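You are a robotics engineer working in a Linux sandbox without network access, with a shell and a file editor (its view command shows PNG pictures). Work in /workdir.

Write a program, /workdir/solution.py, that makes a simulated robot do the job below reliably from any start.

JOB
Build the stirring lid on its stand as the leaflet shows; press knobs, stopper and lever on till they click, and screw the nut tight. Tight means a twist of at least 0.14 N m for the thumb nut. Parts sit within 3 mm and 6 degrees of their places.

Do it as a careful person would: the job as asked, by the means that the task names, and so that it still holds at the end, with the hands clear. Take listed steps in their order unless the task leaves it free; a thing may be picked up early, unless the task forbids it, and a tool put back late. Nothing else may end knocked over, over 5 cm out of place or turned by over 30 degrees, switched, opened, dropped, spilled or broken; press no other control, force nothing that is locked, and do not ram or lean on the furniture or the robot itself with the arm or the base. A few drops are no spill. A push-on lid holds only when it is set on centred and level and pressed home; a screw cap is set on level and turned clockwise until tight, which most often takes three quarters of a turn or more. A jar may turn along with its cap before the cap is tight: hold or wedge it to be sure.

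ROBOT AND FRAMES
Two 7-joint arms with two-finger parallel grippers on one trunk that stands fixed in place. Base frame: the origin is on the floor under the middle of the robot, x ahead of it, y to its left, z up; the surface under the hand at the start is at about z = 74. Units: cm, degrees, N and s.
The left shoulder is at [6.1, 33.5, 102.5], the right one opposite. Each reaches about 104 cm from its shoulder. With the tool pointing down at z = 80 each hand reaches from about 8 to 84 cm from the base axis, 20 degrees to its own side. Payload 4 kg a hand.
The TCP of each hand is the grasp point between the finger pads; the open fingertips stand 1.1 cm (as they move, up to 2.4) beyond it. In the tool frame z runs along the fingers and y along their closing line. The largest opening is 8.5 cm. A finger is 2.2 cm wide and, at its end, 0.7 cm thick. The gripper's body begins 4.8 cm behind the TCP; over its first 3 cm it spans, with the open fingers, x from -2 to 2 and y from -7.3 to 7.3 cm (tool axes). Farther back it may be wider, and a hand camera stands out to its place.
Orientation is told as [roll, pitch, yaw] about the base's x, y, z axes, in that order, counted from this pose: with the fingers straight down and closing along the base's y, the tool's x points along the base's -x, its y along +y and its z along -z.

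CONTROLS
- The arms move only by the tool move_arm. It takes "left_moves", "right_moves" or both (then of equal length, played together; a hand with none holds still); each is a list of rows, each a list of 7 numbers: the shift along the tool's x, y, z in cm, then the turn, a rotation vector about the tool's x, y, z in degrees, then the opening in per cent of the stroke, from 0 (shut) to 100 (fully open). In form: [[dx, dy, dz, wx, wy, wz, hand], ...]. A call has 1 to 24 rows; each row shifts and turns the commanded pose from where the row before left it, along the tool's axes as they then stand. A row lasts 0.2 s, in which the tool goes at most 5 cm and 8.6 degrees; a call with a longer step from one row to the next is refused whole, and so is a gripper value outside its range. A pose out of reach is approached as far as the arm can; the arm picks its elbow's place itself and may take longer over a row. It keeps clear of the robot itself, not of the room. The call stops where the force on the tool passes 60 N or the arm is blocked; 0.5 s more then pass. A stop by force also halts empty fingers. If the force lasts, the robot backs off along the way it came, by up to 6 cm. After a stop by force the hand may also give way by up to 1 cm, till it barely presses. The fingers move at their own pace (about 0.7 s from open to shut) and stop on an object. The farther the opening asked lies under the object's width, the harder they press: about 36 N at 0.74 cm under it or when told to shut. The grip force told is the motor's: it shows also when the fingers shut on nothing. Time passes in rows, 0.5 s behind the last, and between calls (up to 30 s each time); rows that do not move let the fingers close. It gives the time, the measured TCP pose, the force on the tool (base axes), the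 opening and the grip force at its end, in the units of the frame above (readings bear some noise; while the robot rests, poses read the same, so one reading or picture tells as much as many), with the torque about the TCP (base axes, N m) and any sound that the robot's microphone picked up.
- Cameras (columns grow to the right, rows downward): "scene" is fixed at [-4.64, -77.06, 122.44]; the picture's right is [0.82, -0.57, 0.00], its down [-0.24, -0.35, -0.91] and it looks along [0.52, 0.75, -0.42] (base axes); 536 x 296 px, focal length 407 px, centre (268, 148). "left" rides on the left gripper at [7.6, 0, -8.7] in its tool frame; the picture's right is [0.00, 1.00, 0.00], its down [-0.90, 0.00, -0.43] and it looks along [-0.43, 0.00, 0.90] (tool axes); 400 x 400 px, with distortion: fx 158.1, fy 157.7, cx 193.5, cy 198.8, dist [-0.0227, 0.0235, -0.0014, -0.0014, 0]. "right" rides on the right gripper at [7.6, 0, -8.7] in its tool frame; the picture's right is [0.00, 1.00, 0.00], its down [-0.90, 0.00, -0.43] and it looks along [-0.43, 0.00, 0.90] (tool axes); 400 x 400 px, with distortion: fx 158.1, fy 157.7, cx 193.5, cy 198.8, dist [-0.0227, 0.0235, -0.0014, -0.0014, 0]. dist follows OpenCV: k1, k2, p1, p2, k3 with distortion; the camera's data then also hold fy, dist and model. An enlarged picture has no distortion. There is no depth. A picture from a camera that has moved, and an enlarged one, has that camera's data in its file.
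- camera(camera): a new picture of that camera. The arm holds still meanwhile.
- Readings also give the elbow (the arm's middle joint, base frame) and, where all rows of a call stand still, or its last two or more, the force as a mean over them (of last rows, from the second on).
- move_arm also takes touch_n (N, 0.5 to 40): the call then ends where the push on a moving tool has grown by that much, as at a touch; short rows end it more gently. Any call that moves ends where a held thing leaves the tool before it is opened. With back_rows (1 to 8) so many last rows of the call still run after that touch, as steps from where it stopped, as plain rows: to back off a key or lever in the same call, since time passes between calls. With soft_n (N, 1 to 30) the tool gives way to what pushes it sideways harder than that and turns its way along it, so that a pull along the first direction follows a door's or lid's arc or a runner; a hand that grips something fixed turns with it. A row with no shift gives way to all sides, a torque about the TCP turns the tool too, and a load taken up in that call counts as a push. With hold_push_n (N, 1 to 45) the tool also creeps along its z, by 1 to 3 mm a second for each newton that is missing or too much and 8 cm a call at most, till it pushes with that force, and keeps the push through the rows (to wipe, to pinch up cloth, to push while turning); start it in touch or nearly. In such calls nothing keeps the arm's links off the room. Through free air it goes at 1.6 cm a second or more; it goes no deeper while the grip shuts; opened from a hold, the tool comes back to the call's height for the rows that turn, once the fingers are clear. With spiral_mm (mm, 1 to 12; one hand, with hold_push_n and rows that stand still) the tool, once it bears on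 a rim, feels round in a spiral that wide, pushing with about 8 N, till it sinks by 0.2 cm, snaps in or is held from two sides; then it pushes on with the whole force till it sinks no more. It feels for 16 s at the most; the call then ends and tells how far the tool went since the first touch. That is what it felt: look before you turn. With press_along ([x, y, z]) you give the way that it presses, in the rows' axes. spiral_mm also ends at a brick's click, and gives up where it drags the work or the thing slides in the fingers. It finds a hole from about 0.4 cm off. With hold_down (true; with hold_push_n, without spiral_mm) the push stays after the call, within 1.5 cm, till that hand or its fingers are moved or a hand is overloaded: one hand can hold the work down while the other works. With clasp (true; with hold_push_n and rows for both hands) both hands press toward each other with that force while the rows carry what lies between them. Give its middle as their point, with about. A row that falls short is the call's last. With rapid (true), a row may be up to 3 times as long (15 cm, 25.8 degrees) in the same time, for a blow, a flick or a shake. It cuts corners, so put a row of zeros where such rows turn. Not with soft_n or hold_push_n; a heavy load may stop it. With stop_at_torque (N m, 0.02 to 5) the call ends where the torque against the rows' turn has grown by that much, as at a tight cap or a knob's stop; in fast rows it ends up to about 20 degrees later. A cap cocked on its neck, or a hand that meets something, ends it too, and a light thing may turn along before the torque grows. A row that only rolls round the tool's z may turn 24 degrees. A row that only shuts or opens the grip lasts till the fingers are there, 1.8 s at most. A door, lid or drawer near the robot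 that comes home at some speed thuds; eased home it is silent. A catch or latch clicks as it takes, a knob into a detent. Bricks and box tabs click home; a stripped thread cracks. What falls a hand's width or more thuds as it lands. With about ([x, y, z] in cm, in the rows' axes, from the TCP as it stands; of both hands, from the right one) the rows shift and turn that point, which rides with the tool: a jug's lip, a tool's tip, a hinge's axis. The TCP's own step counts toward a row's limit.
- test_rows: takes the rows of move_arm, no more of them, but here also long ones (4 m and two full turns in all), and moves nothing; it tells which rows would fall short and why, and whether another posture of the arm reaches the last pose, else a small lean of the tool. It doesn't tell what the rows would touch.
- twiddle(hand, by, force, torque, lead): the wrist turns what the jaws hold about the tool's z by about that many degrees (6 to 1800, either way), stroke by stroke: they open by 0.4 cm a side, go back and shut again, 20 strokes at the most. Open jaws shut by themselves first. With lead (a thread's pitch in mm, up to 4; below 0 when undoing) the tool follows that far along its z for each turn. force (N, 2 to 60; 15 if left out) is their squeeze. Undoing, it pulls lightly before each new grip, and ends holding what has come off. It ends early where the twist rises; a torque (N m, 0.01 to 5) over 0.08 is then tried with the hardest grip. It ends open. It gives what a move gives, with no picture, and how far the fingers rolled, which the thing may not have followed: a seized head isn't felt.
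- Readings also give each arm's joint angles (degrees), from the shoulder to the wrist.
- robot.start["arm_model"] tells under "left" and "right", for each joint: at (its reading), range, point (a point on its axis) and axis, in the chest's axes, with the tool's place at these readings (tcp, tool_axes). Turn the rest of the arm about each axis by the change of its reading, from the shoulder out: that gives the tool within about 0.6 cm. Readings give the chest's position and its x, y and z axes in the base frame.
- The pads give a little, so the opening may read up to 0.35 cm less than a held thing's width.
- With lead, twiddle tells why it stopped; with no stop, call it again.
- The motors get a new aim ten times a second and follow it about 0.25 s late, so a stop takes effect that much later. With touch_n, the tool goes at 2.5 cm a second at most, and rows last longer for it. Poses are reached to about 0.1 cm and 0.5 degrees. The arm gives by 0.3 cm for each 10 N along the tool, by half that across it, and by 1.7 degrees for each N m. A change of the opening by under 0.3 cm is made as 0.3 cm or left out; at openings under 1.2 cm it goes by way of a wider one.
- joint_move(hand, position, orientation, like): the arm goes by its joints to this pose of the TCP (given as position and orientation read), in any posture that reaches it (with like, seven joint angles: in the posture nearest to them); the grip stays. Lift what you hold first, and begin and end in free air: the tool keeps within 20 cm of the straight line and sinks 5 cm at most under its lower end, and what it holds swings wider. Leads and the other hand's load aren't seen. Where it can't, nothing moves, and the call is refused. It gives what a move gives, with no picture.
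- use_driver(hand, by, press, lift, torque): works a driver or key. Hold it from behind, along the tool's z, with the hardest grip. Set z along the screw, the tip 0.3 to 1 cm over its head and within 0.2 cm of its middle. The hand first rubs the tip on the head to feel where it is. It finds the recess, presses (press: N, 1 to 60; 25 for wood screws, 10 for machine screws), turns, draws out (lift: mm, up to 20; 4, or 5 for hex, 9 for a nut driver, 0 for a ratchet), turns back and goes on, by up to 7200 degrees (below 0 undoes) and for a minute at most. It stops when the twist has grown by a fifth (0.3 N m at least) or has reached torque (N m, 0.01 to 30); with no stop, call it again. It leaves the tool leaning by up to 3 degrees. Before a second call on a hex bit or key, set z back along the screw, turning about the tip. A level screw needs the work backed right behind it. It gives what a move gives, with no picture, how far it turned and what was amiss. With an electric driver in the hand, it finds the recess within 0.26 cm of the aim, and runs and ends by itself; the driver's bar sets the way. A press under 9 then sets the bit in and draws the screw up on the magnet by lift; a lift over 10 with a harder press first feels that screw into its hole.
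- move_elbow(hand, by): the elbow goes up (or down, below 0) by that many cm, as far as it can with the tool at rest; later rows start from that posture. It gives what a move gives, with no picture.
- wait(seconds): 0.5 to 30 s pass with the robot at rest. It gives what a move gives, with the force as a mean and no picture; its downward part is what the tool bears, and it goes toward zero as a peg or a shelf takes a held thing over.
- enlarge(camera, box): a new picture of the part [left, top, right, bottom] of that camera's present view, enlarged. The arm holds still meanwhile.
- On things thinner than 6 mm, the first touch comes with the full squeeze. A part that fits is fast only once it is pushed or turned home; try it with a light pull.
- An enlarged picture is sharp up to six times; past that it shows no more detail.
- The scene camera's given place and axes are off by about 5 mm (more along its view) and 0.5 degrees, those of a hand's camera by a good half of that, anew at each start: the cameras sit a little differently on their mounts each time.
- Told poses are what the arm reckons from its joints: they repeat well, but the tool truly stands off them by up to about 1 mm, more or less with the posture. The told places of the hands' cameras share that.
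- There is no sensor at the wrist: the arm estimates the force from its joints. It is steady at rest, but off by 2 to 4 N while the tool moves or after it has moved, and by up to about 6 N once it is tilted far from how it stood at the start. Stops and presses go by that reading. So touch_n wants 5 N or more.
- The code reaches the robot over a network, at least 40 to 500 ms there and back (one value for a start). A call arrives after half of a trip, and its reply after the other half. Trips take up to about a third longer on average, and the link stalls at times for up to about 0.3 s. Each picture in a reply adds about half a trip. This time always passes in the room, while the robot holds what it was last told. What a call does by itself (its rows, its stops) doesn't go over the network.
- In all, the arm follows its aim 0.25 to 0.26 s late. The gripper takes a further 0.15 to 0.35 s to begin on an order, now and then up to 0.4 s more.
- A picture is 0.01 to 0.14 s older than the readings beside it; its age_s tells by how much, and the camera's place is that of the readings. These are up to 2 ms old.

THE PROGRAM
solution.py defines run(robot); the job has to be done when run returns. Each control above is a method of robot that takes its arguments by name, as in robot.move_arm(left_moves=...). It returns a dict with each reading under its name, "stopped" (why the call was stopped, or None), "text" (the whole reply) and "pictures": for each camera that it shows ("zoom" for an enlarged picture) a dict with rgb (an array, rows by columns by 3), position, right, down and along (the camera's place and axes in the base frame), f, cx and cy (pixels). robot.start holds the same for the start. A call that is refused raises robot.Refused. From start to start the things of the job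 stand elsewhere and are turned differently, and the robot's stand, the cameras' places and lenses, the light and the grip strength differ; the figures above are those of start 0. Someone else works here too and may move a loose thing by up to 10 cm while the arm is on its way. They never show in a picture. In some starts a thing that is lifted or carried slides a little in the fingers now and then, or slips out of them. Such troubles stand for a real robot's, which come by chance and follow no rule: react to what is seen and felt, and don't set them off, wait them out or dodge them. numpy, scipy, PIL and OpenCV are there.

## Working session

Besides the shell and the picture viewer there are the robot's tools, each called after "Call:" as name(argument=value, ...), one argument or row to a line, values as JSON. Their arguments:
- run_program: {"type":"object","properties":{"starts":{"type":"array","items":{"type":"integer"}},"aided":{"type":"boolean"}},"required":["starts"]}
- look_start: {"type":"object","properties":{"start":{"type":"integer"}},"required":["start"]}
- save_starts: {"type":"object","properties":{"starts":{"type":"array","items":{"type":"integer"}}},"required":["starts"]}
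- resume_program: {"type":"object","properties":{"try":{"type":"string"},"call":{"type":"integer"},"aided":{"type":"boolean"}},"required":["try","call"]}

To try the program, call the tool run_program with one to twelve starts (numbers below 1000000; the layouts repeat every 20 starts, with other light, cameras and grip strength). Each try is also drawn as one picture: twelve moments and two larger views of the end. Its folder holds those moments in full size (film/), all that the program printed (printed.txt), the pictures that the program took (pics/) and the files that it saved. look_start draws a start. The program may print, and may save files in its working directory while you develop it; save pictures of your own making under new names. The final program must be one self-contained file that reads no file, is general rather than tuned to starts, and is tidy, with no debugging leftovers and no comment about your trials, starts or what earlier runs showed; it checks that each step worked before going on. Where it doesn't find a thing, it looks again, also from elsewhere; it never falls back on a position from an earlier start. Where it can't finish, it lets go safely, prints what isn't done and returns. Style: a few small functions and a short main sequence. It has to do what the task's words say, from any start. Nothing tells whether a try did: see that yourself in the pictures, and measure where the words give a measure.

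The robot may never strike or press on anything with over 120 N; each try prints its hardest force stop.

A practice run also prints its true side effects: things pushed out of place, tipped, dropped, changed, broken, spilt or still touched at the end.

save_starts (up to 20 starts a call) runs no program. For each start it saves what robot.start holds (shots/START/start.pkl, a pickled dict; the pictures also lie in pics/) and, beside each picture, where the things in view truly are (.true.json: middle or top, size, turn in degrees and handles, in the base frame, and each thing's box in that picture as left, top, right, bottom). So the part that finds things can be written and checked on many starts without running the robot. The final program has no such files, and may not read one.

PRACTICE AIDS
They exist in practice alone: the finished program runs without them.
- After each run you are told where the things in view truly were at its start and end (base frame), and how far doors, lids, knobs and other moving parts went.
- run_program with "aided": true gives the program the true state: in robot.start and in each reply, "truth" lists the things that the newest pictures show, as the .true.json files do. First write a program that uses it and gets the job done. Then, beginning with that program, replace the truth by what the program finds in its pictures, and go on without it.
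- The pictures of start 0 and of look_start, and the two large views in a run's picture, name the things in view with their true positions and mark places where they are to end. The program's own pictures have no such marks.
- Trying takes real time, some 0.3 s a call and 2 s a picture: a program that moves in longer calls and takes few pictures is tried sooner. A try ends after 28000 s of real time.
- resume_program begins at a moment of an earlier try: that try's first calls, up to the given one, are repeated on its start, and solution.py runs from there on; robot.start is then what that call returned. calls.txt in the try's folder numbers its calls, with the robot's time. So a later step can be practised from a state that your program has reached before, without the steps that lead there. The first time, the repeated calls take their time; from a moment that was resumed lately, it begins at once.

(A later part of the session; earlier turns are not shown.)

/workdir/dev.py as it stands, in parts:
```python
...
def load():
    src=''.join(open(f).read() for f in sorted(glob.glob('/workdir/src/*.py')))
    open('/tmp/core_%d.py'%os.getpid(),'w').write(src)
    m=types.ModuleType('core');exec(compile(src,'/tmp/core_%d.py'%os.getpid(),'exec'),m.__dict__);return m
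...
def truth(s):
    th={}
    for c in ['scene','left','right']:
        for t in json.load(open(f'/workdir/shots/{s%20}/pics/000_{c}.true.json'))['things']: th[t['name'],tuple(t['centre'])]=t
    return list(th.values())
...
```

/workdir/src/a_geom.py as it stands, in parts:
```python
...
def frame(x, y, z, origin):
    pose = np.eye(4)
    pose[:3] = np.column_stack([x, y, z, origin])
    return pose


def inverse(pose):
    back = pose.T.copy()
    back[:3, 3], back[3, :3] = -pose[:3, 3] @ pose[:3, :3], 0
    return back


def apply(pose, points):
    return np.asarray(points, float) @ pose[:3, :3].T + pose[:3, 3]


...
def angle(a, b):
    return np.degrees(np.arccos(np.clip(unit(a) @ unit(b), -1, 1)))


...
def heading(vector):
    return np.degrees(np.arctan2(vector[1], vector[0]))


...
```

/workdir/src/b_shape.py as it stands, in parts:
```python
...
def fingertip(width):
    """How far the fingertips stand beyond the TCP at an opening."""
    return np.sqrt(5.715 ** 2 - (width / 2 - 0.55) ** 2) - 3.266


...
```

```bash
cd /workdir && cat stub.py dev_run.py cfg_plain.py sabot.py ed.py; cat dev.py | head -80; cat ev.py
```

```text
import sys; sys.path.insert(0,'/workdir')
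from dev_run import run
"""dev harness: traces, state snapshots; config in cfg.py (RESUME=(run, seat index), UNTIL)"""
import dev,numpy as np,os,pickle,time,functools,traceback,cfg
C=dev.load();np.set_printoptions(precision=2,suppress=True,linewidth=200)
K=dev.kinds(C);SH={id(k.shape):n for n,k in K.items()};TN={getattr(C,v).name:k for k,v in dev.NAMES.items()}
def ps(T,shape=None):
    m=T[:3,3] if shape is None else C.apply(T,shape.middle)
    return '%s t%.1f y%.1f'%(m,C.angle(T[:3,2],C.Z),C.heading(T[:3,0]))
def desc(p):
    if not p: return None
    a,b=p.start.part@p.grasp,p.end.part@p.grasp
    return '%s %.1f w%.1f pick(%.1f tilt %.0f yaw %.0f o%.1f) place(%.1f tilt %.0f yaw %.0f o%.1f) end tilt %.0f'%(p.arm.side[0],p.cost,p.width,p.start.cost,C.angle(a[:3,2],-C.Z),C.heading(-a[:3,0]),p.start.opening,p.end.cost,C.angle(b[:3,2],-C.Z),C.heading(-b[:3,0]),p.end.opening,C.angle(p.end.part[:3,2],C.Z))
def save(b,r,name):
    D=dict(n=r.n,table=b.table,readings={k:v for k,v in b.arms[0].readings.items() if k.startswith(('left_','right_'))},model={k:r.start[k] for k in('arm_model','chest position')},
      arms=[{k:v for k,v in vars(a).items() if k in('opening','mount','skew','balance','shunned')} for a in b.arms],things=[(t.kind.name,{k:v for k,v in vars(t).items() if k not in('kind','shape')}) for t in b.things])
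    pickle.dump(D,open(f'state_{name}.pkl','wb'));print('STATE',name,'call',r.n,'cpu %.0f'%time.process_time(),file=r.log,flush=True)
def restore(r,path):
    D=pickle.load(open(path,'rb'));r.start={**r.start,**D['readings'],**D['model']};r.last.update(r.start);b=C.Bench(r);r.n=D['n'];b.table=D['table'];b.unseen=0.
    for a,d in zip(b.arms,D['arms']): vars(a).update(d)
    for n,d in D['things']: t=C.Thing(K[n]);vars(t).update(d);b.things.append(t)
    return b
FITS=[];C.ALWAYS=getattr(cfg,'ALWAYS',False)
def trace(r):
    stack=[];init=C.View.__init__
    def vinit(v,*a): init(v,*a);v.n=r.n
    C.View.__init__=vinit
    def true(name,m):
        T=[t for t in r.last.get('truth') or [] if t['name']==TN.get(name)]
        if not T: return ''
        t=min(T,key=lambda t:np.linalg.norm(t['centre']-m));return 'ERR %s true t%d y%d'%(m-t['centre'],t['tilt'],t['yaw'])
    def wrap(name,show=None):
        f=getattr(C,name,None)
        if f is None: return
        def g(*a,**k):
            stack.append(name);old=r.tag
            if not show: r.tag=name
            try: out=f(*a,**k)
            except C.Trouble as e:
                if not getattr(e,'told',0): print('   TROUBLE',name,e,file=r.log,flush=True);e.told=1
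                raise
            finally: stack.pop();r.tag=old
            if show:
                s=show(out,*a,**k)
                if s is not None: print('  ',name,s,file=r.log,flush=True)
            return out
        setattr(C,name,g)
    def sfit(out,shape,pose,views,*a,**k):
        if {'recognise','find_fixture','find_leaflet','take_stock','refit','restock','seen_in_hand'}&set(stack) or stack[-1:]==['straighten']: return None
        n=SH.get(id(shape),'?');m=C.apply(out[0],shape.middle)
        FITS.append(dict(name=n,stack=list(stack),pose=pose,views=[v.n for v in views],args=a,reach=k.get('reach'),out=out,blockers=[(SH[id(s)],p) for s,p in k.get('blockers',())],truth=[t for t in r.last.get('truth') or [] if t['name']==TN.get(n)]))
        if k.get('reach')==.1: return 'stay %.2f'%out[1]
        return '%s %.2f %s moved %s %s'%(n,out[1],ps(out[0],shape),m-C.apply(pose,shape.middle),true(n,m))
    def shand(out,kind,pose,view):
        m=C.apply(out,kind.shape.middle);n=kind.name
        FITS.append(dict(name=n,stack=['check_hold'],pose=pose,views=[view.n],reach=.1,out=(out,0),truth=[t for t in r.last.get('truth') or [] if t['name']==TN.get(n)]))
        return '%s %s moved %s %s'%(n,ps(out,kind.shape),m-C.apply(pose,kind.shape.middle),true(n,m))
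    wrap('seen_in_hand',shand);wrap('fit',sfit);wrap('refit',sfit)
    wrap('recognise',lambda out,kind,*a,**k:None if out[1]<.25 and 'survey' in stack else '%s %.2f %s %s'%(kind.name,out[1],ps(out[0],kind.shape),true(kind.name,C.apply(out[0],kind.shape.middle))))
    wrap('plan_move',lambda out,*a,**k:desc(out));wrap('fit_mount',lambda out,*a,**k:'%.2f'%out);wrap('lower',lambda out,*a,**k:'%.2f'%out);wrap('hole_shows',lambda out,*a,**k:'%.2f'%out)
    for n in cfg.TAGS: wrap(n)
    go=C.go
    def go2(b,a,goal,straight=False):  # GOTRACE
        j0=a.reading('joint angles');fin=a.posture(goal);out=go(b,a,goal,straight)
        if not out: print('   GOFAIL',a.side,'goal',goal[:3,3],'tilt %.0f yaw %.0f'%(C.angle(goal[:3,2],-C.Z),C.heading(-goal[:3,0])),'miss',C.difference(a.pose,goal),'want',fin and fin[0],'from',j0,'now',a.reading('joint angles'),file=r.log,flush=True)
        if not out and getattr(cfg,'STOP_GOFAIL',0): S.append(1)
        if len(S)>=getattr(cfg,'STOP_GOFAIL',99): raise KeyError('stop')
        return out
    S=[];C.go=go2
    call=C.Arm.call;was={}
    def g(a,name,**k):
        out=call(a,name,**k)
        if not a.held or name=='twiddle': was.pop(a.side,None)
        elif out.get('truth'):
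            m=C.apply(a.pose@a.hold,a.held.shape.middle);T=[t for t in out['truth'] if t['name']==TN[a.held.kind.name]]
            if not T: return out
            t=min(T,key=lambda t:np.linalg.norm(t['centre']-m));p=C.apply(C.inverse(a.pose),t['centre']);tilt=t['tilt']-C.angle((a.pose@a.hold)[:3,2],C.Z)
            q=was.setdefault(a.side,(p,tilt))
            if np.linalg.norm(p-q[0])>.2 or abs(tilt-q[1])>3.5:
                print('   SLIDE',a.held.kind.name,'tool',p-q[0],'world',a.pose[:3,:3]@(p-q[0]),'tilt %.0f true t%d y%d w%.2f'%(tilt-q[1],t['tilt'],t['yaw'],a.width),file=r.log,flush=True);was[a.side]=(p,tilt)
        return out
    C.Arm.call=g
def droptest(r):
    """practice only: opens the fingers once for each part, to try the recovery"""
    rng=np.random.default_rng(int(r.start['pictures']['scene']['rgb'].sum()));S=dict(k=None);call=C.Arm.call
    def g(a,name,**k):
        out=call(a,name,**k)
        if getattr(cfg,'LID',0):
            if S['k'] is not None and a.held and r.tag=='sight_base':
                S['k']=None;d=C.turn(C.Z,rng.uniform(0,360))[:3,0]*rng.uniform(.3,5.5);up=C.raised(a.pose,max(rng.uniform(0,2),S['top']-C.foot(a.held.shape,a.pose@a.hold)[2]))
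                a.move(up,C.shift(*d)@up)
                was=a.opening;print('   DROP',a.held.kind.name,d,C.apply(a.pose@a.hold,a.held.shape.middle),file=r.log)
                a.grip(a.width+1.0);a.grip(0 if was==0 else was);raise C.Trouble('it was dropped for the test')
            return out
        if S['k'] is not None and a.held and name in('move_arm','joint_move') and r.tag in('take','travel','insert') and not k.get('touch_n'):
            S['k']-=1
            over=np.linalg.norm((C.apply(a.pose@a.hold,a.held.shape.middle)-S['seat'])[:2])<2
            if S['k']<0 and (not over or rng.random()<.12):
                S['k']=None
                if getattr(cfg,'MID',0):
                    way=(S['seat']-C.apply(a.pose@a.hold,a.held.shape.middle))*[1,1,0]*rng.uniform(.25,.75);a.move(C.raised(a.pose,7),C.shift(*way)@C.raised(a.pose,7))
                was=a.opening;print('   DROP',a.held.kind.name,r.tag,C.apply(a.pose@a.hold,a.held.shape.middle),file=r.log)
                a.grip(a.width+1.0);a.grip(0 if was==0 else was);raise C.Trouble('it was dropped for the test')
        return out
    C.Arm.call=g
    def arm(i,b):
        S['seat']=C.apply(b.seat_pose(C.SEATS[i]),C.SEATS[i].kind.shape.middle)
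        S['top']=b.table+15.2
        S['k']=int(rng.choice(cfg.DROPS)) if i in cfg.DROP_SEATS else None
    return arm
def run(robot):
    r=dev.Tap(robot);trace(r);arm=droptest(r) if getattr(cfg,'DROPS',None) else None
    install=C.install;first=cfg.RESUME[1] if cfg.RESUME else 0
    class Done(Exception): pass
    def inst(b,seat):
        i=[s is seat for s in C.SEATS].index(True)
        if r.nested: return install(b,seat)
        if i<first: return
        save(b,r,i)
        if i>=cfg.UNTIL: raise Done
        print('=====',i,seat.kind.name,file=r.log)
        if arm: arm(i,b)
        if i in getattr(cfg,'SABOT',{}):
            import sabot;getattr(sabot,cfg.SABOT[i])(C,b,r,np.random.default_rng(int(r.start['pictures']['scene']['rgb'].sum())+i));print('   SABOTAGED',file=r.log)
        try: install(b,seat)
        except C.Defeat as e:
            print('FAILED',i,e);print('   TROUBLE FAILED',e,file=r.log)
            if not arm or i<2: raise
            t=next(t for t in b.all(seat.kind) if not t.fitted);t.fitted=True
    reseat=C.reseat;r.nested=0
    def res(b,k):
        r.nested+=1;print('   RESEAT check',k.name,file=r.log)
        try: reseat(b,k)
        finally: r.nested-=1
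    C.reseat=res
    C.install=inst;straighten=C.straighten
    C.straighten=lambda b,k:straighten(b,k) if not(k is C.LEVER and first>9 and not b.one(C.NUT).fitted) else None
    if arm: C.print=lambda *a:None
    try:
        if cfg.RESUME: b=restore(r,'/workdir/runs/%s/state_%d.pkl'%cfg.RESUME)
        else: b=C.Bench(r);C.survey(b)
        if getattr(cfg,'EXP',None): return cfg.EXP(C,b,r)
        try: C.build(b);save(b,r,16)
        except Done: pass
        for a in b.arms: C.park(b,a)
    except (C.Trouble,C.Defeat) as e: print('trouble',e)
    except Exception: print(traceback.format_exc()[-600:])
    finally: r.save();pickle.dump(FITS,open('fits.pkl','wb'));print('cpu %.0f'%time.process_time(),file=r.log)
RESUME=None
UNTIL=16
TAGS='survey find_fixture find_leaflet take_stock search examine close_on take check_hold let_go set_down insert sight_base travel glance put_away straighten push_home plan_rough locate fetch screw_down unscrew confirm fasten restock recover draw_out reseat'.split()
DROPS=[]
LID=0
DROP_SEATS={2,5,7,8,9,10,12,13,14,15}
SABOT={}
"""practice only: mishaps made on purpose, to try the checks"""
import numpy as np
def lever_under(C,b,r,rng):
    t=b.one(C.LEVER);C.locate(b,t);s=b.one(C.STAND).pose[:3,3];yaw=rng.uniform(-20,20)
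    goal=C.shift(*s)@C.turn(C.Z,yaw)@C.shift(-13,0,1.1)
    for _ in range(3):
        plan=C.plan_move(b,t,[goal],10,3.)
        if plan: break
        plan=C.plan_regrasp(b,t);C.take(b,t,plan);C.set_down(b,plan);C.locate(b,t)
    C.take(b,t,plan);a=plan.arm;C.travel(b,a,C.raised(goal@C.inverse(a.hold),3));a.move(goal@C.inverse(a.hold))
    a.move(goal@C.shift(rng.uniform(3.8,4.6))@C.inverse(a.hold),pace=.4,touch_n=8.);C.let_go(a,plan.end.opening)
def jog_shutter(C,b,r,rng):
    t=b.one(C.SHUTTER);was=t.pose;plan=C.plan_seating(b,t,C.SEAT_OF[C.SHUTTER]);C.close_on(b,t,plan);a=plan.arm
    d=np.array([0,rng.choice([-1,-1,1])*rng.uniform(.5,1.1),0]);print('   JOG',d,file=r.log);p=a.pose
    a.move(C.raised(p,.45),C.shift(*d)@C.raised(p,.45));C.let_go(a,plan.start.opening);t.pose=was
def swung58(C,b,r):
    a=b.arms[1];a.opening=0.;a.call('wait',seconds=0.5)
    t=b.one(C.LEVER);was=C.placed(t.pose,t.pose[:3,3])
    a.held,a.gripped=t,a.width;a.hold=C.inverse(a.pose)@C.raised(t.pose,3.5);t.pose=None
    try: C.check_hold(a)
    except C.Trouble as e: print('Trying again',e);C.recover(b)
    C.install(b,C.SEATS[9]);C.straighten(b,C.LEVER)
    for a in b.arms: C.park(b,a)
def biased_shutter(C,b,r):
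    t=b.one(C.SHUTTER);C.locate(b,t);s=C.SEATS[7]
    for bx,by in ((.12,0),(-.12,0),(.2,0),(-.2,.05),(.07,-.1),(-.07,.1),(.28,0),(-.28,0)):
        q=s._replace(pose=C.shift(bx,by)@s.pose)
        try:
            plan=C.fetch(b,t,q);C.insert(b,q,plan);C.fasten(b,q,plan);C.confirm(b,plan.arm,t,s)
        except C.Trouble as e: print('trouble',e);C.recover(b);C.locate(b,t)
        T={x['name']:x for x in r.last['truth']};x=T.get('spout shutter');l=T.get('pouring lid')
        print('BIAS',bx,by,x and (x['centre'],x['tilt'],x['yaw']),l and (l['centre'],l['yaw']))
def washer_probe(C,b,r):
    t=b.one(C.WASHER);C.locate(b,t);a=b.arms[1]
    def true():
        x=[x for x in r.last['truth'] if x['name']=='thrust washer'];return x and (x[0]['centre'],x[0]['tilt'])
    print('seen',t.middle,true())
    for yaw,op in ((-90,2.6),(-60,2.6),(-45,2.6),(-120,2.6),(-60,2.75),(-45,2.45)):
        tool=C.placed(C.turn(C.Z,yaw)@C.DOWN,t.middle+[0,0,C.fingertip(2.1)-.2])
        a.grip(3.3);C.travel(b,a,C.raised(tool,4));seen,sh=C.glance(b,a,t,t.pose);m=C.apply(seen,t.shape.middle)
        tool=C.placed(tool,m+[0,0,C.fingertip(2.1)-.2])
        a.grip(0);a.move(C.raised(tool,1.2));s=C.lower(a,C.raised(tool,0.0),.15);f1=a.reading('force')[2]
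        a.move(C.raised(tool,1.0));a.grip(op);w0=a.width
        s2=C.lower(a,C.raised(tool,-.3),.15)-.3;f2=a.reading('force')[2]
        a.grip(0);w=a.width;f3=a.reading('force')[2];z=a.pose[2,3]-tool[2,3];p=a.pose
        a.move(C.raised(p,2.));a.look(m+[0,0,2],2);tr=true()
        print('yaw',yaw,'top-touch %.2f F%.1f | open %.2f touch %.2f F%.1f | shut w%.2f z%.2f F%.1f | after %.2f'%(s,f1,w0,s2,f2,w,z,f3,a.width),tr)
        C.lower(a,p,.15);a.grip(3.3);a.move(C.raised(p,4))
import os;os.chdir('/workdir')
def sub(f,a,b):
    import glob
    f=glob.glob(f'src/{f}_*.py')[0] if len(f)==1 else f
    s=open(f).read();assert s.count(a)==1,(f,a,s.count(a));open(f,'w').write(s.replace(a,b))
"""development helpers (not part of the solution)"""
import glob,json,pickle,time,os,sys,types
import numpy as np,cv2
def load():
    src=''.join(open(f).read() for f in sorted(glob.glob('/workdir/src/*.py')))
    open('/tmp/core_%d.py'%os.getpid(),'w').write(src)
    m=types.ModuleType('core');exec(compile(src,'/tmp/core_%d.py'%os.getpid(),'exec'),m.__dict__);return m
class Tap:
    """logs every call; keeps what is needed to rebuild the views"""
    def __init__(s,robot,n0=0):
        s._r=robot;s.start=robot.start;s.Refused=robot.Refused;s.n=n0;s.tag='';s.log=open('calls.log','w');s.more=open('more.log','w');s.meta=[];s.last=dict(robot.start)
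    def __getattr__(s,name):
        def f(**kw):
            t=time.time();s.n+=1
            short={k:(v if not k.endswith('moves') else (len(v),np.round(np.sum(v,0)[:6],2).tolist(),round(v[-1][6],1))) for k,v in kw.items()}
            short=' '.join(f'{k[0] if k.endswith("moves") else k}={v}' for k,v in short.items() if k not in('position','orientation','like')).replace(', ',',')
            try: r=getattr(s._r,name)(**kw)
            except s.Refused as e:
                print(s.n,s.tag,name,short,'REFUSED',e,file=s.log,flush=True);raise
            s.last.update(r)
            side=kw.get('hand') or kw.get('camera') or ('left' if 'left_moves' in kw else 'right')
            if name in('enlarge','camera'):
                s.meta.append(dict(n=s.n,tag=s.tag,side=side,read={k:v for k,v in s.last.items() if k.startswith(side+'_')},truth=r.get('truth')))
                print(s.n,s.tag,name,short,'%.1fs'%(time.time()-t),file=s.log,flush=True)
            else:
                extra=[l for l in r['text'].split('\n') if not l.startswith(('left_','right_','time','chest','stopped')) and 'joints allow' not in l]
                print(s.n,s.tag,name,short,'->',*[str(r.get(side+'_'+k)).replace(', ',',') for k in('position','orientation','force','gripper_width')],r['stopped'] or '',*extra,file=s.log,flush=True)
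                print(s.n,r.get('time'),'%.1fs'%(time.time()-t),*[r.get(side+'_'+k) for k in('moment','grasp_force','joint angles')],file=s.more,flush=True)
            return r
        return f
    def save(s):
        pickle.dump(s.meta,open('meta.pkl','wb'))
class FakeArm:
    def __init__(s,side): s.side=side;s.mount=np.eye(4);s.skew=np.eye(4);s.balance=np.ones(3)
def views(C,run,arms=None,lo=0,hi=1e9):
    """rebuilds the views of a run: list of views with .tag and .n"""
    arms=arms or {k:FakeArm(k) for k in('left','right')};out=[]
    M=pickle.load(open(run+'/meta.pkl','rb'))
    F=sorted(glob.glob(run+'/pics/*_zoom.json'),key=lambda f:int(os.path.basename(f).split('_')[0]))[-len(M):]
    for m,f in zip(M,F):
        f=[f]
        if m['side']=='scene' or not lo<=m['n']<=hi: continue
        p=json.load(open(f[0]));p['rgb']=cv2.imread(f[0][:-4]+'png')[...,::-1].copy()
        a=arms[m['side']];r=m['read'];T=np.eye(4)
        T[:3,:3]=C.Rotation.from_euler('xyz',r[a.side+'_orientation'],degrees=True).as_matrix()
        a.told=C.placed(T@C.DOWN,r[a.side+'_position']);a.width=r[a.side+'_gripper_width']
        v=C.View(p,a);v.tag=m['tag'];v.n=m['n'];v.truth=m.get('truth');out.append(v)
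    return out,arms
def truth(s):
    th={}
    for c in ['scene','left','right']:
        for t in json.load(open(f'/workdir/shots/{s%20}/pics/000_{c}.true.json'))['things']: th[t['name'],tuple(t['centre'])]=t
    return list(th.values())
def sheet(ims,cols,name='a',scale=1.0):
    ims=list(ims)
    while len(ims)%cols: ims.append(np.zeros_like(ims[0]))
    im=np.vstack([np.hstack(ims[i:i+cols]) for i in range(0,len(ims),cols)])
    if scale!=1: im=cv2.resize(im,None,fx=scale,fy=scale,interpolation=cv2.INTER_AREA)
    cv2.imwrite(f'/workdir/v/{name}.png',im[...,::-1] if im.ndim==3 else im)
def overlay(C,view,items,zoom=2,crop=None,allEdges=False,gamma=1.0):
    """items: (shape,pose[,colour]); crop=(world point, radius cm) -> 400x400 tile"""
    if crop is None: x0,y0,size=0,0,view.rgb.shape[1];out=size*zoom
    else:
        c=view.project(np.array(crop[0],float));r=crop[1]*view.scale(np.array(crop[0],float));x0,y0,size=c[0]-r,c[1]-r,2*r;out=200*zoom
    k=out/size
    im=cv2.warpAffine(view.rgb,np.array([[k,0,-x0*k],[0,k,-y0*k]]),(out,out),flags=cv2.INTER_CUBIC)
    if gamma!=1: im=(255*(im/255.)**gamma).astype('u1')
    for it in items:
        shape,pose=it[:2];col=it[2] if len(it)>2 else (255,0,255)
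        eye=C.apply(C.inverse(pose),view.camera[:3,3])
        if allEdges:
            f=(shape.faces*C.unit(shape.points-eye)[:,None]).sum(2)<0
            i=np.flatnonzero((f[:,0]!=f[:,1])|(f.all(1)&((shape.faces[:,0]*shape.faces[:,1]).sum(1)<.85)))
            i=i[shape.entries(eye,shape.points[i]).min(1)>.998]
        else: i=shape.outline(eye)[0]
        for p in (view.project(C.apply(pose,shape.points[i]))-[x0,y0])*k:
            if abs(p).max()<1e4: cv2.circle(im,(int(p[0]*8),int(p[1]*8)),7,col,-1,cv2.LINE_AA,3)
    return im
def rectify(C,view,pose,xs,ys,res=40,grid=True):
    """the picture seen on the plane z=0 of pose"""
"""ev.py run [seat [maxlines]] : troubles per seat, or the notes of one seat"""
import sys,re,glob,collections
for run in sorted(glob.glob('/workdir/runs/'+sys.argv[1]+'*')):
    cur=-1;out=[];T=collections.OrderedDict();n='0'
    for l in open(run+'/calls.log'):
        l=l.rstrip();w=l.split()
        if l.startswith('====='): cur=int(w[1])
        if w[0].isdigit(): n=w[0]
        if len(sys.argv)>2:
            if cur==int(sys.argv[2]) and not w[0].isdigit(): out.append(n+' '+l.strip()[:170])
        elif 'TROUBLE' in l: T.setdefault((cur,' '.join(w[2:])[:70]),[]).append(n)
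    print(run[14:],'last seat',cur,l[:20],*['\n   %d %s @%s'%(*k,','.join(v[:4])) for k,v in T.items()])
    print(*out[:int(sys.argv[3]) if len(sys.argv)>3 else 40],sep='\n',end='\n' if out else '')
```

```bash
cd /workdir && grep -h "Trying again" runs/048_*/printed.txt runs/058_*/printed.txt runs/059_*/printed.txt runs/061_*/printed.txt | sort | uniq -c | sort -rn; for r in $(grep -l "DROP" runs/*/calls.log); do echo $r $(grep -c DROP $r) $(grep -c "TROUBLE FAILED" $r) $(grep "TROUBLE FAILED" $r | awk '{print $4}' | tr '\n' ' '); done; cat cfg.py | diff - cfg_plain.py; df -h /workdir | tail -1
```

```text
     14 Trying again, as the washer lies where it cannot be taken.
      9 Trying again, as the washer was not gripped as planned.
      3 Trying again, as the washer slipped in the fingers.
      3 Trying again, as the knob is not where it was.
      2 Trying again, as the seal slipped in the fingers.
      1 Trying again, as the stopper slipped in the fingers.
      1 Trying again, as the seal was not gripped as planned.
      1 Trying again, as the long spring is not seen on its seat.
      1 Trying again, as the long spring does not go down on its seat.
      1 Trying again, as the lid is not where it was.
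      1 Trying again, as the lever has swung round in the fingers.
      1 Trying again, as the fingers met something beside the short spring.
runs/024_start20/calls.log 14 4 seal long washer drive
runs/024_start21/calls.log 14 0
runs/024_start22/calls.log 1 1 paddle
runs/024_start23/calls.log 1 1 paddle
runs/025_start24/calls.log 14 3 seal long washer
runs/025_start25/calls.log 2 1 lid
runs/025_start26/calls.log 14 2 long washer
runs/025_start27/calls.log 14 1 stopper
runs/026_start28/calls.log 1 1 paddle
runs/026_start29/calls.log 12 0
runs/026_start30/calls.log 1 1 paddle
runs/026_start31/calls.log 13 0
runs/026_start32/calls.log 11 0
runs/028_start21/calls.log 1 0
runs/028_start28/calls.log 1 0
runs/028_start30/calls.log 1 0
runs/029_start21/calls.log 1 0
runs/029_start28/calls.log 1 0
runs/029_start30/calls.log 1 0
runs/029_start5/calls.log 1 0
runs/047_start39/calls.log 9 4 knob shutter link washer
runs/047_start44/calls.log 10 5 knob lever link washer thumb
/dev/vda        252G   14G   68G  17% /
```

```bash
cd /workdir && awk 'NR>1{d=$2-p} {p=$2; print}' runs/061_start97/calls.txt | head -3; ls runs/061_start97; grep -n -i "stop" runs/061_start97/calls.txt | head
```

```text
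1 3.1 s joint_move
2 6.3 s joint_move
3 7.6 s move_arm
calls.txt
film
film.png
pics
printed.txt
solution.py
```

```bash
cd /workdir && python ev.py 047_start39; python ev.py 047_start44; grep -h "DROP" runs/047_start*/calls.log | cut -c1-100; for r in 058 059; do grep -l "washer slipped" runs/${r}_*/printed.txt runs/048_*/printed.txt; done | sort -u
```

```text
047_start39 last seat 15 cpu 1339 
   2 it was dropped for the test @251 
   2 the knob lies where it cannot be taken @381 
   5 the knob lies where it cannot be taken @671,725,775,827 
   5 the knob does not get to its place @1041 
   7 it was dropped for the test @1132 
   7 the shutter is not to be seen @1489 
   7 the fingers met something beside the shutter @1635,1692,1779,1831 
   7 the shutter does not get to its place @1950 
   8 it was dropped for the test @1975 
   9 it was dropped for the test @2109 
   10 it was dropped for the test @2239 
   12 it was dropped for the test @2373 
   12 the link frame lies where it cannot be taken @2458,2501,2545,2589 
   12 the link frame does not get to its place @2721 
   13 it was dropped for the test @2749 
   13 the washer lies where it cannot be taken @2796,2840,2884,2928 
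   13 the washer is not to be seen @3306 
   13 the washer does not get to its place @3306 
   14 it was dropped for the test @3326 
   15 it was dropped for the test @3455
047_start44 last seat 15 cpu 1394 
   2 it was dropped for the test @227 
   5 it was dropped for the test @606 
   5 the knob lies where it cannot be taken @657,706,755,804 
   5 the knob does not get to its place @951 
   7 it was dropped for the test @1045 
   7 the shutter is not to be seen @1354 
   8 it was dropped for the test @1724 
   9 it was dropped for the test @1816 
   9 the lever lies where it cannot be taken @1864,1911,1958,2005 
   9 the lever does not get to its place @2146 
   9 the lever is not where it was @2164,2176,2188,2199 
   10 it was dropped for the test @2239 
   10 the seal slipped in the fingers @2358,2414 
   12 it was dropped for the test @2552 
   12 the link frame lies where it cannot be taken @2597,2640,2684,2728 
   12 the link frame does not get to its place @2857 
   13 it was dropped for the test @2886 
   13 the washer is not where it was @3019,3116,3302,3407 
   13 the washer lies where it cannot be taken @3497 
   13 the fingers met something beside the washer @3597 
   13 the washer is not to be seen @3964 
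   13 the washer does not get to its place @3964 
   14 it was dropped for the test @3989 
   15 it was dropped for the test @4234 
   15 the thumb nut lies where it cannot be taken @4282,4325,4368,4411 
   15 the thumb nut does not get to its place @4540 
   15 the lever is not where it was @4557
   DROP knob [ 0.45 -0.4   0.  ] [52.24 -4.21 90.13]
   DROP shutter [1.58 3.99 0.  ] [49.74  7.11 90.48]
   DROP short spring [-1.29  0.36  0.  ] [46.48 -9.83 89.68]
   DROP lever [0.07 0.89 0.  ] [48.01 -7.09 90.58]
   DROP seal [-2.88 -0.78  0.  ] [45.17 -1.69 92.36]
   DROP link frame [1.43 2.3  0.  ] [49.3   1.16 89.51]
   DROP washer [2.21 1.6  0.  ] [50.19  0.72 92.24]
   DROP drive bar [-2.76 -0.54  0.  ] [45.24 -1.45 91.65]
   DROP thumb nut [0.28 0.41 0.  ] [48.31 -0.26 93.01]
   DROP knob [0.95 2.85 0.  ] [52.69  3.94 90.22]
   DROP knob [ 0.79 -3.52  0.  ] [45.03 -2.37 90.26]
   DROP shutter [ 0.78 -2.08  0.  ] [48.88  6.   90.5 ]
   DROP short spring [1.19 4.85 0.  ] [49.09 -0.25 89.77]
   DROP lever [ 3.06 -4.48  0.  ] [51.19 -7.59 90.72]
   DROP seal [-1.98  4.61  0.  ] [46.12  8.55 91.59]
   DROP link frame [-3.09  2.13  0.  ] [44.92  5.87 90.53]
   DROP washer [ 0.33 -0.53  0.  ] [48.4   3.4  92.89]
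   DROP drive bar [ 0.68 -1.41  0.  ] [48.72  2.59 92.49]
   DROP thumb nut [-2.29 -0.68  0.  ] [45.43  3.46 93.28]
runs/059_start70/printed.txt
runs/059_start72/printed.txt
```

```bash
cd /workdir && cat src/f_find.py; sed -n 1,108p src/a_geom.py
```

```text
# ---------------------------------------------------------------------------------- telling things

CROSS = 0.5 * np.array([0 * X, X, -X, Y, -Y])


def candidates(kind, views, level, blockers=()):
    """Places where the pictures show a patch of a kind's colour and about its size."""
    colour = kind.shape.colours[0]
    own = np.vstack([piece.corners for piece in kind.shape.pieces if piece.colour == colour])
    radius = np.sort(np.ptp(own, axis=0))[1] / 2
    found = []
    for view in views:
        eye = view.camera[:3, 3]
        shrink = min(4 * (eye[2] - level) / (radius * view.focal), 1.0)
        like = cv2.resize(view.likeness(colour), None, fx=shrink, fy=shrink, interpolation=cv2.INTER_AREA)
        blob = cv2.GaussianBlur(like, (0, 0), 2.5) - cv2.GaussianBlur(like, (0, 0), 6.0)
        for row, column in np.argwhere((blob == cv2.dilate(blob, np.ones((7, 7)))) & (blob > 0.06)):
            ray = view.ray((np.array([column, row]) + 0.5) / shrink - 0.5)
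            point = eye + ray * (level - eye[2]) / ray[2]
            if ray[2] < -0.4 and view.shows(point + CROSS, blockers).sum() > 3:
                found.append((blob[row, column], point))
    places = []
    for _, point in sorted(found, key=lambda pair: -pair[0]):
        if all(np.linalg.norm(point - other) > max(radius, 1.0) for other in places):
            places.append(point)
    return places


def attitudes(kind, tilt):
    """A tilt turned to every heading that makes a difference."""
    if kind.round and abs(tilt[2, 2]) > 0.99:
        return [tilt]
    return [turn(Z, yaw) @ tilt for yaw in range(0, 360, 15 if kind.shape.radius < 4 else 6)]


def hole_shows(kind, pose, views, blockers):
    """Evidence that the end which the pose takes for the underside has the hole; the other end is evenly lit."""
    rings = [radius * turn(Z, yaw)[:3, 0] for radius in (0.18, 0.31, 0.4, 0.47) for yaw in range(0, 360, 20)]
    evidence = 0.0
    for view, (sign, end) in itertools.product(views, ((1, pose), (-1, pose @ kind.flip))):
        points = apply(end, np.multiply(rings, kind.shape.corners[:, 0].max()))
        if angle(view.camera[:3, 3] - end[:3, 3], -end[:3, 2]) < 57 and view.shows(points, blockers).all():
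            evidence += sign * np.clip(shades(view, points[None]).std() - 0.23, -0.15, 0.15)
    return evidence


def seated(kind, pose, views, relief, blockers):
    """Fits a thing without changing its tilt, set down on the top that it is nearest to."""
    pose, _ = fit(kind.shape, pose, views, LEVEL, reach=0.5, blockers=blockers)
    corners = apply(pose, kind.shape.corners)
    lowest = corners[:, 2].min()
    drops = relief.height(corners[corners[:, 2] < lowest + 0.05], Relief.EXACT) - lowest
    drop = drops[abs(drops).argmin()]
    if abs(drop) > 0.35:
        return pose, fit(kind.shape, pose, views, LEVEL, reach=0.2, blockers=blockers)[1] - 0.15
    return fit(kind.shape, shift(z=drop) @ pose, views, SLIDING, reach=0.2, blockers=blockers)


def distinct(ranks, count):
    """The best few of some scored poses that are turned well away from one another."""
    chosen = []
    for score, pose in ranks:
        if len(chosen) < count and all(np.linalg.norm(difference(pose, other)[3:]) > 40 for _, other in chosen):
            chosen.append((score, pose))
    return chosen


def stripes(views, point):
    """How much fine texture the pictures show at a point, which tells a steel coil from a white stopper."""
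    ticks = np.arange(-0.42, 0.43, 0.06)
    grid = np.stack(np.meshgrid(ticks, ticks, 0), axis=-1)[:, :, 0]
    patches = [shades(view, point + grid @ view.camera[:3, :3].T) for view in views]
    return np.mean([np.std(patch - cv2.GaussianBlur(patch, (0, 0), 2)) for patch in patches])


def shaft_shows(pose, views):
    """How well the pictures show a streak where a paddle that lies would have its shaft; an upright one is a mirror."""
    along, across = apply(pose, np.outer(np.arange(7.5, 12.5, 0.25), Z)), unit(np.cross(pose[:3, 2], Z))
    points = along + np.arange(-0.7, 0.71, 0.1)[:, None, None] * across
    streak = np.mean([np.ptp(np.median(shades(view, points), axis=1)) for view in views])
    return 1.0 if pose[2, 2] > 0.7 else ramp(streak, 0.3, 0.8)


def recognise(kind, middle, views, relief, blockers):
    """The likeliest pose of a thing of this kind near a point, and how well it explains the pictures."""
    ranked = [match(kind.shape, attitudes(kind, tilt), middle, views,
                    slack=max(1.5, 2.5 * np.linalg.norm(tilt[:2, :3] @ kind.shape.patch)))
              for tilt in kind.rests + kind.leans]
    best = max(ranks[0][0] for ranks in ranked)
    if best < 0.3 * kind.contrast:
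        return ranked[0][0][1], 0.0
    tried = []
    for number, ranks in enumerate(ranked):
        for score, pose in distinct(ranks, 1 if kind.round else 4):
            if score < 0.85 * best:
                continue
            if number < len(kind.rests):
                tried.append(seated(kind, pose, views, relief, blockers))
            pose, share = fit(kind.shape, pose, views, blockers=blockers)
            tried.append((pose, share - 0.12))
    if kind is PADDLE:
        ends_swapped = max(tried, key=lambda pair: pair[1])[0] @ shift(z=7.55) @ turn(Y, 180)
        pose, share = fit(kind.shape, ends_swapped, views, blockers=blockers)
        tried = [(pose, share * shaft_shows(pose, views)) for pose, share in [*tried, (pose, share - 0.12)]]
    tried = [(pose, share * (foot(kind.shape, pose)[2] > relief.table - 1.0)) for pose, share in tried]
    pose, share = max(tried, key=lambda pair: pair[1])
    if kind in (STOPPER, LONG_SPRING):
        share *= ramp(stripes(views, apply(pose, kind.shape.middle)), 0.18 if kind is STOPPER else 0.05, 0.11)
    return pose, share * ramp(best / kind.contrast, 0.2, 0.6)
"""Builds the stirring lid on its stand, step by step as the leaflet shows.

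Every part is found in the hand cameras by matching its shape, is stood upright where need be, is
measured again in the fingers, is set in its place by feel, and is looked at once more when let go.
Lengths are in cm, angles in degrees, and poses are 4 x 4 matrices in the base frame.
"""
import collections
import contextlib
import functools
import itertools

import cv2
import numpy as np
from scipy.spatial.transform import Rotation

X, Y, Z = np.eye(3)
IDENTITY = np.eye(4)


class Trouble(Exception):
    """A step did not work as it should."""


class Refusal(Trouble):
    """The robot would not do what it was asked."""


class Defeat(Exception):
    """A step has failed so often that the job is given up."""


# ------------------------------------------------------------------------------------------ poses

def shift(x=0.0, y=0.0, z=0.0):
    return placed(IDENTITY, (x, y, z))


def turn(axis, degrees=1.0):
    pose = IDENTITY.copy()
    pose[:3, :3] = cv2.Rodrigues(np.radians(degrees) * np.asarray(axis, float))[0]
    return pose


def frame(x, y, z, origin):
    pose = np.eye(4)
    pose[:3] = np.column_stack([x, y, z, origin])
    return pose


def inverse(pose):
    back = pose.T.copy()
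    back[:3, 3], back[3, :3] = -pose[:3, 3] @ pose[:3, :3], 0
    return back


def apply(pose, points):
    return np.asarray(points, float) @ pose[:3, :3].T + pose[:3, 3]


def placed(pose, origin):
    """The same orientation at another place."""
    pose = pose.copy()
    pose[:3, 3] = origin
    return pose


def about(point, rotation):
    """The motion that turns things about a point."""
    return shift(*point) @ rotation @ shift(*-point)


def unit(vector):
    return vector / np.maximum(np.linalg.norm(vector, axis=-1, keepdims=True), 1e-12)


def angle(a, b):
    return np.degrees(np.arccos(np.clip(unit(a) @ unit(b), -1, 1)))


def swing(a, b):
    """The least turn that takes direction a to direction b."""
    axis = np.cross(a, b)
    if np.linalg.norm(axis) < 1e-9:
        axis = np.cross(a, [0.3, 0.5, 0.8])
    return turn(unit(axis), angle(a, b))


def difference(a, b):
    """Shift and rotation vector from pose a to pose b, in the axes of a."""
    step = inverse(a) @ b
    return np.r_[step[:3, 3], Rotation.from_matrix(step[:3, :3]).as_rotvec(degrees=True)]


def stepped(pose, step):
    return pose @ placed(turn(step[3:]), step[:3])


def distance(a, b):
    return np.linalg.norm(a[:3, 3] - b[:3, 3])


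def heading(vector):
    return np.degrees(np.arctan2(vector[1], vector[0]))


def wrapped(degrees, period=360.0):
    return (degrees + period / 2) % period - period / 2
```

```bash
cd /workdir && for r in 047_start39 047_start44; do python - <<E
import re,pickle,numpy as np
np.set_printoptions(precision=1,suppress=True)
D=pickle.load(open('runs/$r/state_5.pkl','rb'));print('$r',[(n,d['pose'][:3,3].round(1)) for n,d in D['things'] if n in('stand','lid')])
last='';seen=set();cur=0
for l in open('runs/$r/calls.log'):
    if l.startswith('====='): cur=l.split()[1]
    if l.strip().startswith('recognise'): last=l.strip()
    if 'TROUBLE' in l and ('cannot' in l or 'met some' in l) and cur not in seen: seen.add(cur);print(cur,last[:150],'|',l.strip()[8:60])
E
done; sed -n 1,30p runs/024_start20/calls.log >/dev/null; for r in 024_start20 025_start24 025_start26 025_start27; do python ev.py $r | grep -v "for the test"; done
```

```text
047_start39 [('stand', array([48. , -0.9, 74. ])), ('lid', array([48. , -1. , 81.5]))]
2 recognise knob 0.37 [56.2  -3.67 74.95] t180.0 y-172.6 ERR [-0.   -0.27 -0.05] true t180 y-114 | plan_rough the knob lies where it cannot be taken
5 recognise knob 0.41 [56.24 -3.58 75.19] t134.7 y150.2 ERR [ 0.04 -0.18  0.19] true t180 y-114 | plan_rough the knob lies where it cannot be taken
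7 recognise shutter 0.37 [49.56 13.92 76.13] t112.6 y92.1 ERR [ 0.06  0.12 -0.07] true t113 y-88 | close_on the fingers met something beside the shutte
12 recognise link frame 0.79 [48.09  1.08 83.76] t9.9 y77.5 ERR [ 0.09  0.08 -0.04] true t10 y-103 | plan_rough the link frame lies where it cannot be ta
13 recognise washer 0.43 [50.45  0.84 83.41] t56.4 y-60.1 ERR [-0.25  0.14 -0.29] true t43 y34 | plan_rough the washer lies where it cannot be taken
047_start44 [('stand', array([47.9,  4.1, 74. ])), ('lid', array([48. ,  4.1, 81.5]))]
5 recognise knob 0.83 [45.04 -2.52 76.02] t0.0 y-29.9 ERR [ 0.04 -0.02  0.02] true t0 y-86 | plan_rough the knob lies where it cannot be taken
9 recognise lever 0.79 [51.1  -6.84 75.87] t20.3 y-91.4 ERR [ 0.    0.06 -0.03] true t18 y-92 | plan_rough the lever lies where it cannot be taken
12 recognise link frame 0.78 [44.85  5.72 83.65] t14.6 y93.4 ERR [-0.05  0.12 -0.05] true t15 y-87 | plan_rough the link frame lies where it cannot be ta
13 recognise washer 0.45 [41.93  6.21 82.3 ] t90.0 y-6.9 ERR [-5.07  4.01 -0.7 ] true t180 y-93 | plan_rough the washer lies where it cannot be taken
15 recognise thumb nut 0.58 [45.29  3.58 83.77] t10.1 y14.5 ERR [-0.01  0.08 -0.03] true t10 y-129 | plan_rough the thumb nut lies where it cannot be tak
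024_start20 last seat 15 cpu 612 
   3 the knob is not where it was @395 
   6 the hand does not get to a pose @778 
   10 the seal is not to be seen @1399,1601,1803,2005 
   10 the seal does not get to its place @2207 
   11 the long spring is not to be seen @2441,2851,3053,3255 
   11 the long spring does not get to its place @3457 
   13 the washer slipped in the fingers @3627 
   13 the washer lies where it cannot be taken @3676,3722,3769,3815 
   13 the washer does not get to its place @3815 
   14 the drive bar is not seen on its seat @3921 
   14 the drive bar lies where it cannot be taken @3967,4010,4053,4096 
   14 the drive bar does not get to its place @4096 
   15 the drive bar is not where it was @4210,4220,4231,4242
025_start24 last seat 15 cpu 796 
   2 the knob is not where it was @441 
   10 the seal slipped in the fingers @1451 
   10 the seal lies where it cannot be taken @1505 
   10 the seal slipped out of the fingers @1559,1613 
   10 the seal does not go down on its seat @1708 
   10 the seal does not get to its place @1713 
   11 the long spring is not seen on its seat @1818 
   11 the long spring is not to be seen @2073,2275,2478,2680 
   11 the long spring does not get to its place @2680 
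   13 the washer is not seen on its seat @3042 
   13 the fingers met something beside the washer @3267,3323,3435 
   13 the washer is not where it was @3377 
   13 the washer does not get to its place @3435 
025_start26 last seat 15 cpu 742 
   11 the long spring is not to be seen @1410,2287,2489,2691 
   11 the long spring cannot be made out @1862 
   11 the long spring does not get to its place @2691 
   13 the washer lies where it cannot be taken @2849,2894,2940,2985 
   13 the washer does not get to its place @3030 
025_start27 last seat 15 cpu 810 
   6 the stopper cannot be made out @1162,1459,1684,1908 
   6 the stopper does not get to its place @2178 
```

```bash
cd /workdir && grep -H "SLIDE" runs/0[3-6]*/calls.log | sed 's/runs\///; s/\/calls.log:   SLIDE//' | cut -c1-130 | awk '{k=$1 $2; if(c[k]++<2) print}' | head -70
```

```text
031_start37 knob tool [-0.04 -0.03 -0.  ] world [-0.04 -0.02 -0.04] tilt 6 true t3 y86 w1.48
040_start33 paddle tool [ 0.05  0.05 -0.09] world [0.   0.08 0.08] tilt -16 true t89 y69 w0.77
040_start33 paddle tool [ 0.14  0.03 -0.32] world [0.01 0.11 0.33] tilt 7 true t95 y77 w0.77
047_start39 lid tool [0.12 0.31 0.08] world [-0.31 -0.12 -0.08] tilt 0 true t1 y-69 w2.04
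047_start39 knob tool [ 2.15 -3.38 15.07] world [  3.98   0.92 -15.05] tilt 168 true t168 y-114 w2.48
047_start39 knob tool [0.07 0.07 0.1 ] world [ 0.  -0.1 -0.1] tilt 12 true t180 y-114 w0.00
047_start39 shutter tool [-6.56  0.32 14.39] world [ -0.15   6.59 -14.38] tilt 111 true t113 y-88 w2.16
047_start39 short spring tool [ 7.84 -0.81 15.24] world [ -7.79  -0.66 -15.27] tilt 90 true t90 y60 w2.00
047_start39 lever tool [0.29 0.01 6.4 ] world [ 0.    0.28 -6.4 ] tilt 1 true t1 y-91 w2.60
047_start39 seal tool [-0.02  0.22  9.31] world [-0.04  0.18 -9.31] tilt -3 true t0 y-30 w2.68
047_start39 link frame tool [-0.01  1.31  5.75] world [-1.3  -0.01 -5.75] tilt 10 true t10 y-103 w5.16
047_start39 washer tool [-0.59 -0.03  8.52] world [ 0.58 -0.01 -8.52] tilt 43 true t43 y34 w2.96
047_start39 drive bar tool [-0.41 -0.77  8.03] world [-0.75 -0.43 -8.03] tilt 90 true t90 y-75 w2.76
047_start39 drive bar tool [ 0.06 -0.01 -0.02] world [-0.04 -0.06 -0.02] tilt -53 true t64 y-43 w6.00
047_start39 thumb nut tool [-5.59  7.74 18.15] world [  5.43   7.99 -18.09] tilt 7 true t8 y127 w3.36
047_start39 thumb nut tool [-0.2  -0.09  0.2 ] world [ 0.2  -0.09 -0.2 ] tilt -8 true t0 y124 w0.00
047_start44 knob tool [15.72 -5.47 14.99] world [  5.61 -15.73 -14.93] tilt 70 true t70 y82 w2.49
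047_start44 knob tool [-0.43 17.4  -0.72] world [-17.4   0.3   0.7] tilt 20 true t90 y-59 w0.00
047_start44 shutter tool [-1.    0.58  6.36] world [-0.48  0.76 -6.4 ] tilt 117 true t117 y-112 w2.20
047_start44 shutter tool [0.03 0.04 0.01] world [ 0.01 -0.05 -0.  ] tilt -7 true t117 y-113 w2.99
047_start44 short spring tool [-0.02 -0.    6.35] world [ 0.    0.   -6.35] tilt -0 true t0 y-47 w2.00
047_start44 short spring tool [ 0.05  0.01 -0.05] world [0.   0.04 0.05] tilt 14 true t8 y11 w1.04
047_start44 lever tool [ 0.63 -0.08 14.77] world [ -0.04   0.68 -14.77] tilt 18 true t18 y-92 w2.61
047_start44 seal tool [ 5.27 -4.46 16.58] world [ -6.81  -1.2  -16.58] tilt -92 true t85 y97 w2.67
047_start44 seal tool [-0.36 -0.02  0.2 ] world [ 0.3 -0.2 -0.2] tilt 5 true t90 y139 w1.57
047_start44 link frame tool [0.05 0.13 6.85] world [-0.12 -0.09 -6.85] tilt 15 true t15 y-87 w5.19
047_start44 washer tool [ 4.28 -0.3   9.11] world [-1.44 -1.13 -9.9 ] tilt 178 true t180 y-93 w2.99
047_start44 drive bar tool [ 0.62 -1.74  8.68] world [ 1.73 -0.6  -8.68] tilt 120 true t120 y-153 w2.81
047_start44 drive bar tool [-0.04  0.08  0.26] world [ 0.01 -0.17 -0.21] tilt -2 true t179 y30 w6.00
047_start44 thumb nut tool [-0.19  0.13 -0.05] world [ 0.05 -0.19 -0.14] tilt 2 true t1 y-62 w2.41
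047_start44 thumb nut tool [-0.03 -0.11  9.49] world [-0.12 -0.05 -9.49] tilt 10 true t10 y-129 w3.36
051_start55 stopper tool [-0.09 -0.03 -0.02] world [-0.04  0.06 -0.06] tilt 5 true t4 y159 w1.27
051_start55 seal tool [ 0.04 -0.01  0.03] world [0.01 0.05 0.02] tilt -9 true t6 y128 w1.64
051_start55 shutter tool [0.02 0.02 0.02] world [ 0.02  0.02 -0.01] tilt -4 true t1 y-91 w1.20
051_start56 knob tool [ 0.02 -0.02  0.02] world [-0.01 -0.02 -0.03] tilt 8 true t5 y-30 w1.47
051_start56 lever tool [ 0.1  -0.08  0.19] world [-0.08  0.04 -0.21] tilt 0 true t0 y-90 w1.61
051_start56 shutter tool [-0.07  0.01 -0.07] world [-0.01  0.07  0.07] tilt -6 true t0 y-91 w1.20
051_start57 knob tool [ 0.12 -0.07  0.09] world [-0.03  0.15  0.05] tilt 5 true t3 y100 w1.48
051_start57 stopper tool [ 0.21 -0.03  0.03] world [-0.16  0.13 -0.03] tilt 0 true t0 y-154 w1.28
051_start57 shutter tool [-0.01 -0.03  0.01] world [-0.03 -0.01 -0.01] tilt -4 true t1 y-89 w1.20
051_start57 thumb nut tool [-0.11  0.18  0.01] world [-0.1   0.18  0.05] tilt -0 true t90 y151 w2.40
051_start58 paddle tool [ 0.03 -0.01  0.65] world [-0.02 -0.02 -0.65] tilt 0 true t0 y-94 w0.81
051_start58 paddle tool [-0.21  0.04 -0.12] world [0.16 0.14 0.12] tilt 1 true t1 y-91 w0.81
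051_start58 knob tool [ 0.1   0.16 -0.06] world [-0.16 -0.1   0.06] tilt -0 true t0 y-58 w1.44
052_start47 knob tool [-0.03 -0.07  0.13] world [ 0.11  0.06 -0.07] tilt 8 true t8 y-134 w1.49
052_start47 drive bar tool [-0.05 -0.01  0.22] world [ 0.05 -0.01 -0.22] tilt 0 true t0 y-90 w6.00
053_start58 lever tool [-0.02  0.01  0.01] world [ 0.01 -0.02 -0.01] tilt -47 true t48 y-89 w1.59
055_start58 shutter tool [ 0.15 -0.11  0.07] world [ 0.11 -0.15 -0.07] tilt -0 true t0 y90 w1.20
056_start58 shutter tool [ 0.19 -0.08  0.19] world [ 0.08 -0.19 -0.19] tilt 0 true t0 y90 w1.20
```

```bash
cd /workdir && cat > wdepth.py <<'E'
import glob,json,os,dev,sys,numpy as np
C=dev.load()
for run in sorted(sum([glob.glob('runs/'+a+'*') for a in sys.argv[1:]],[])):
    s=int(run.split('start')[1]);th=dev.truth(s)
    w=[t for t in th if t['name']=='thrust washer'];st=[t for t in th if 'stand' in t['name']]
    if not w: print(run,'no washer');continue
    w=np.array(w[0]['centre']);out=[]
    F=sorted(glob.glob(run+'/pics/*_zoom.json'),key=lambda f:int(os.path.basename(f).split('_')[0]))
    for f in F[len(F)//2:]:
        c=json.load(open(f));T=C.frame(c['right'],c['down'],c['along'],c['position'])@C.inverse(C.CAMERA)
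        tip=C.apply(T,[0,0,C.fingertip(2.1)])
        if np.linalg.norm((tip-w)[:2])<1.2 and tip[2]-w[2]<3.9: out.append('%s:%.2f y%.0f t%.0f'%(os.path.basename(f)[:-10],tip[2]-w[2]-3.5,C.heading(-T[:3,0]),C.angle(T[:3,2],-C.Z)))
    print(run[5:],(w-st[0]['centre']).round(1)[:2],out[-2:],'SLIP' if 'washer slipped' in open(run+'/printed.txt').read() else '')
E
python wdepth.py 058 059 061
```

```text
Traceback (most recent call last):
  File "/workdir/wdepth.py", line 13, in <module>
    print(run[5:],(w-st[0]['centre']).round(1)[:2],out[-2:],'SLIP' if 'washer slipped' in open(run+'/printed.txt').read() else '')
                     ~~^^^
IndexError: list index out of range
```

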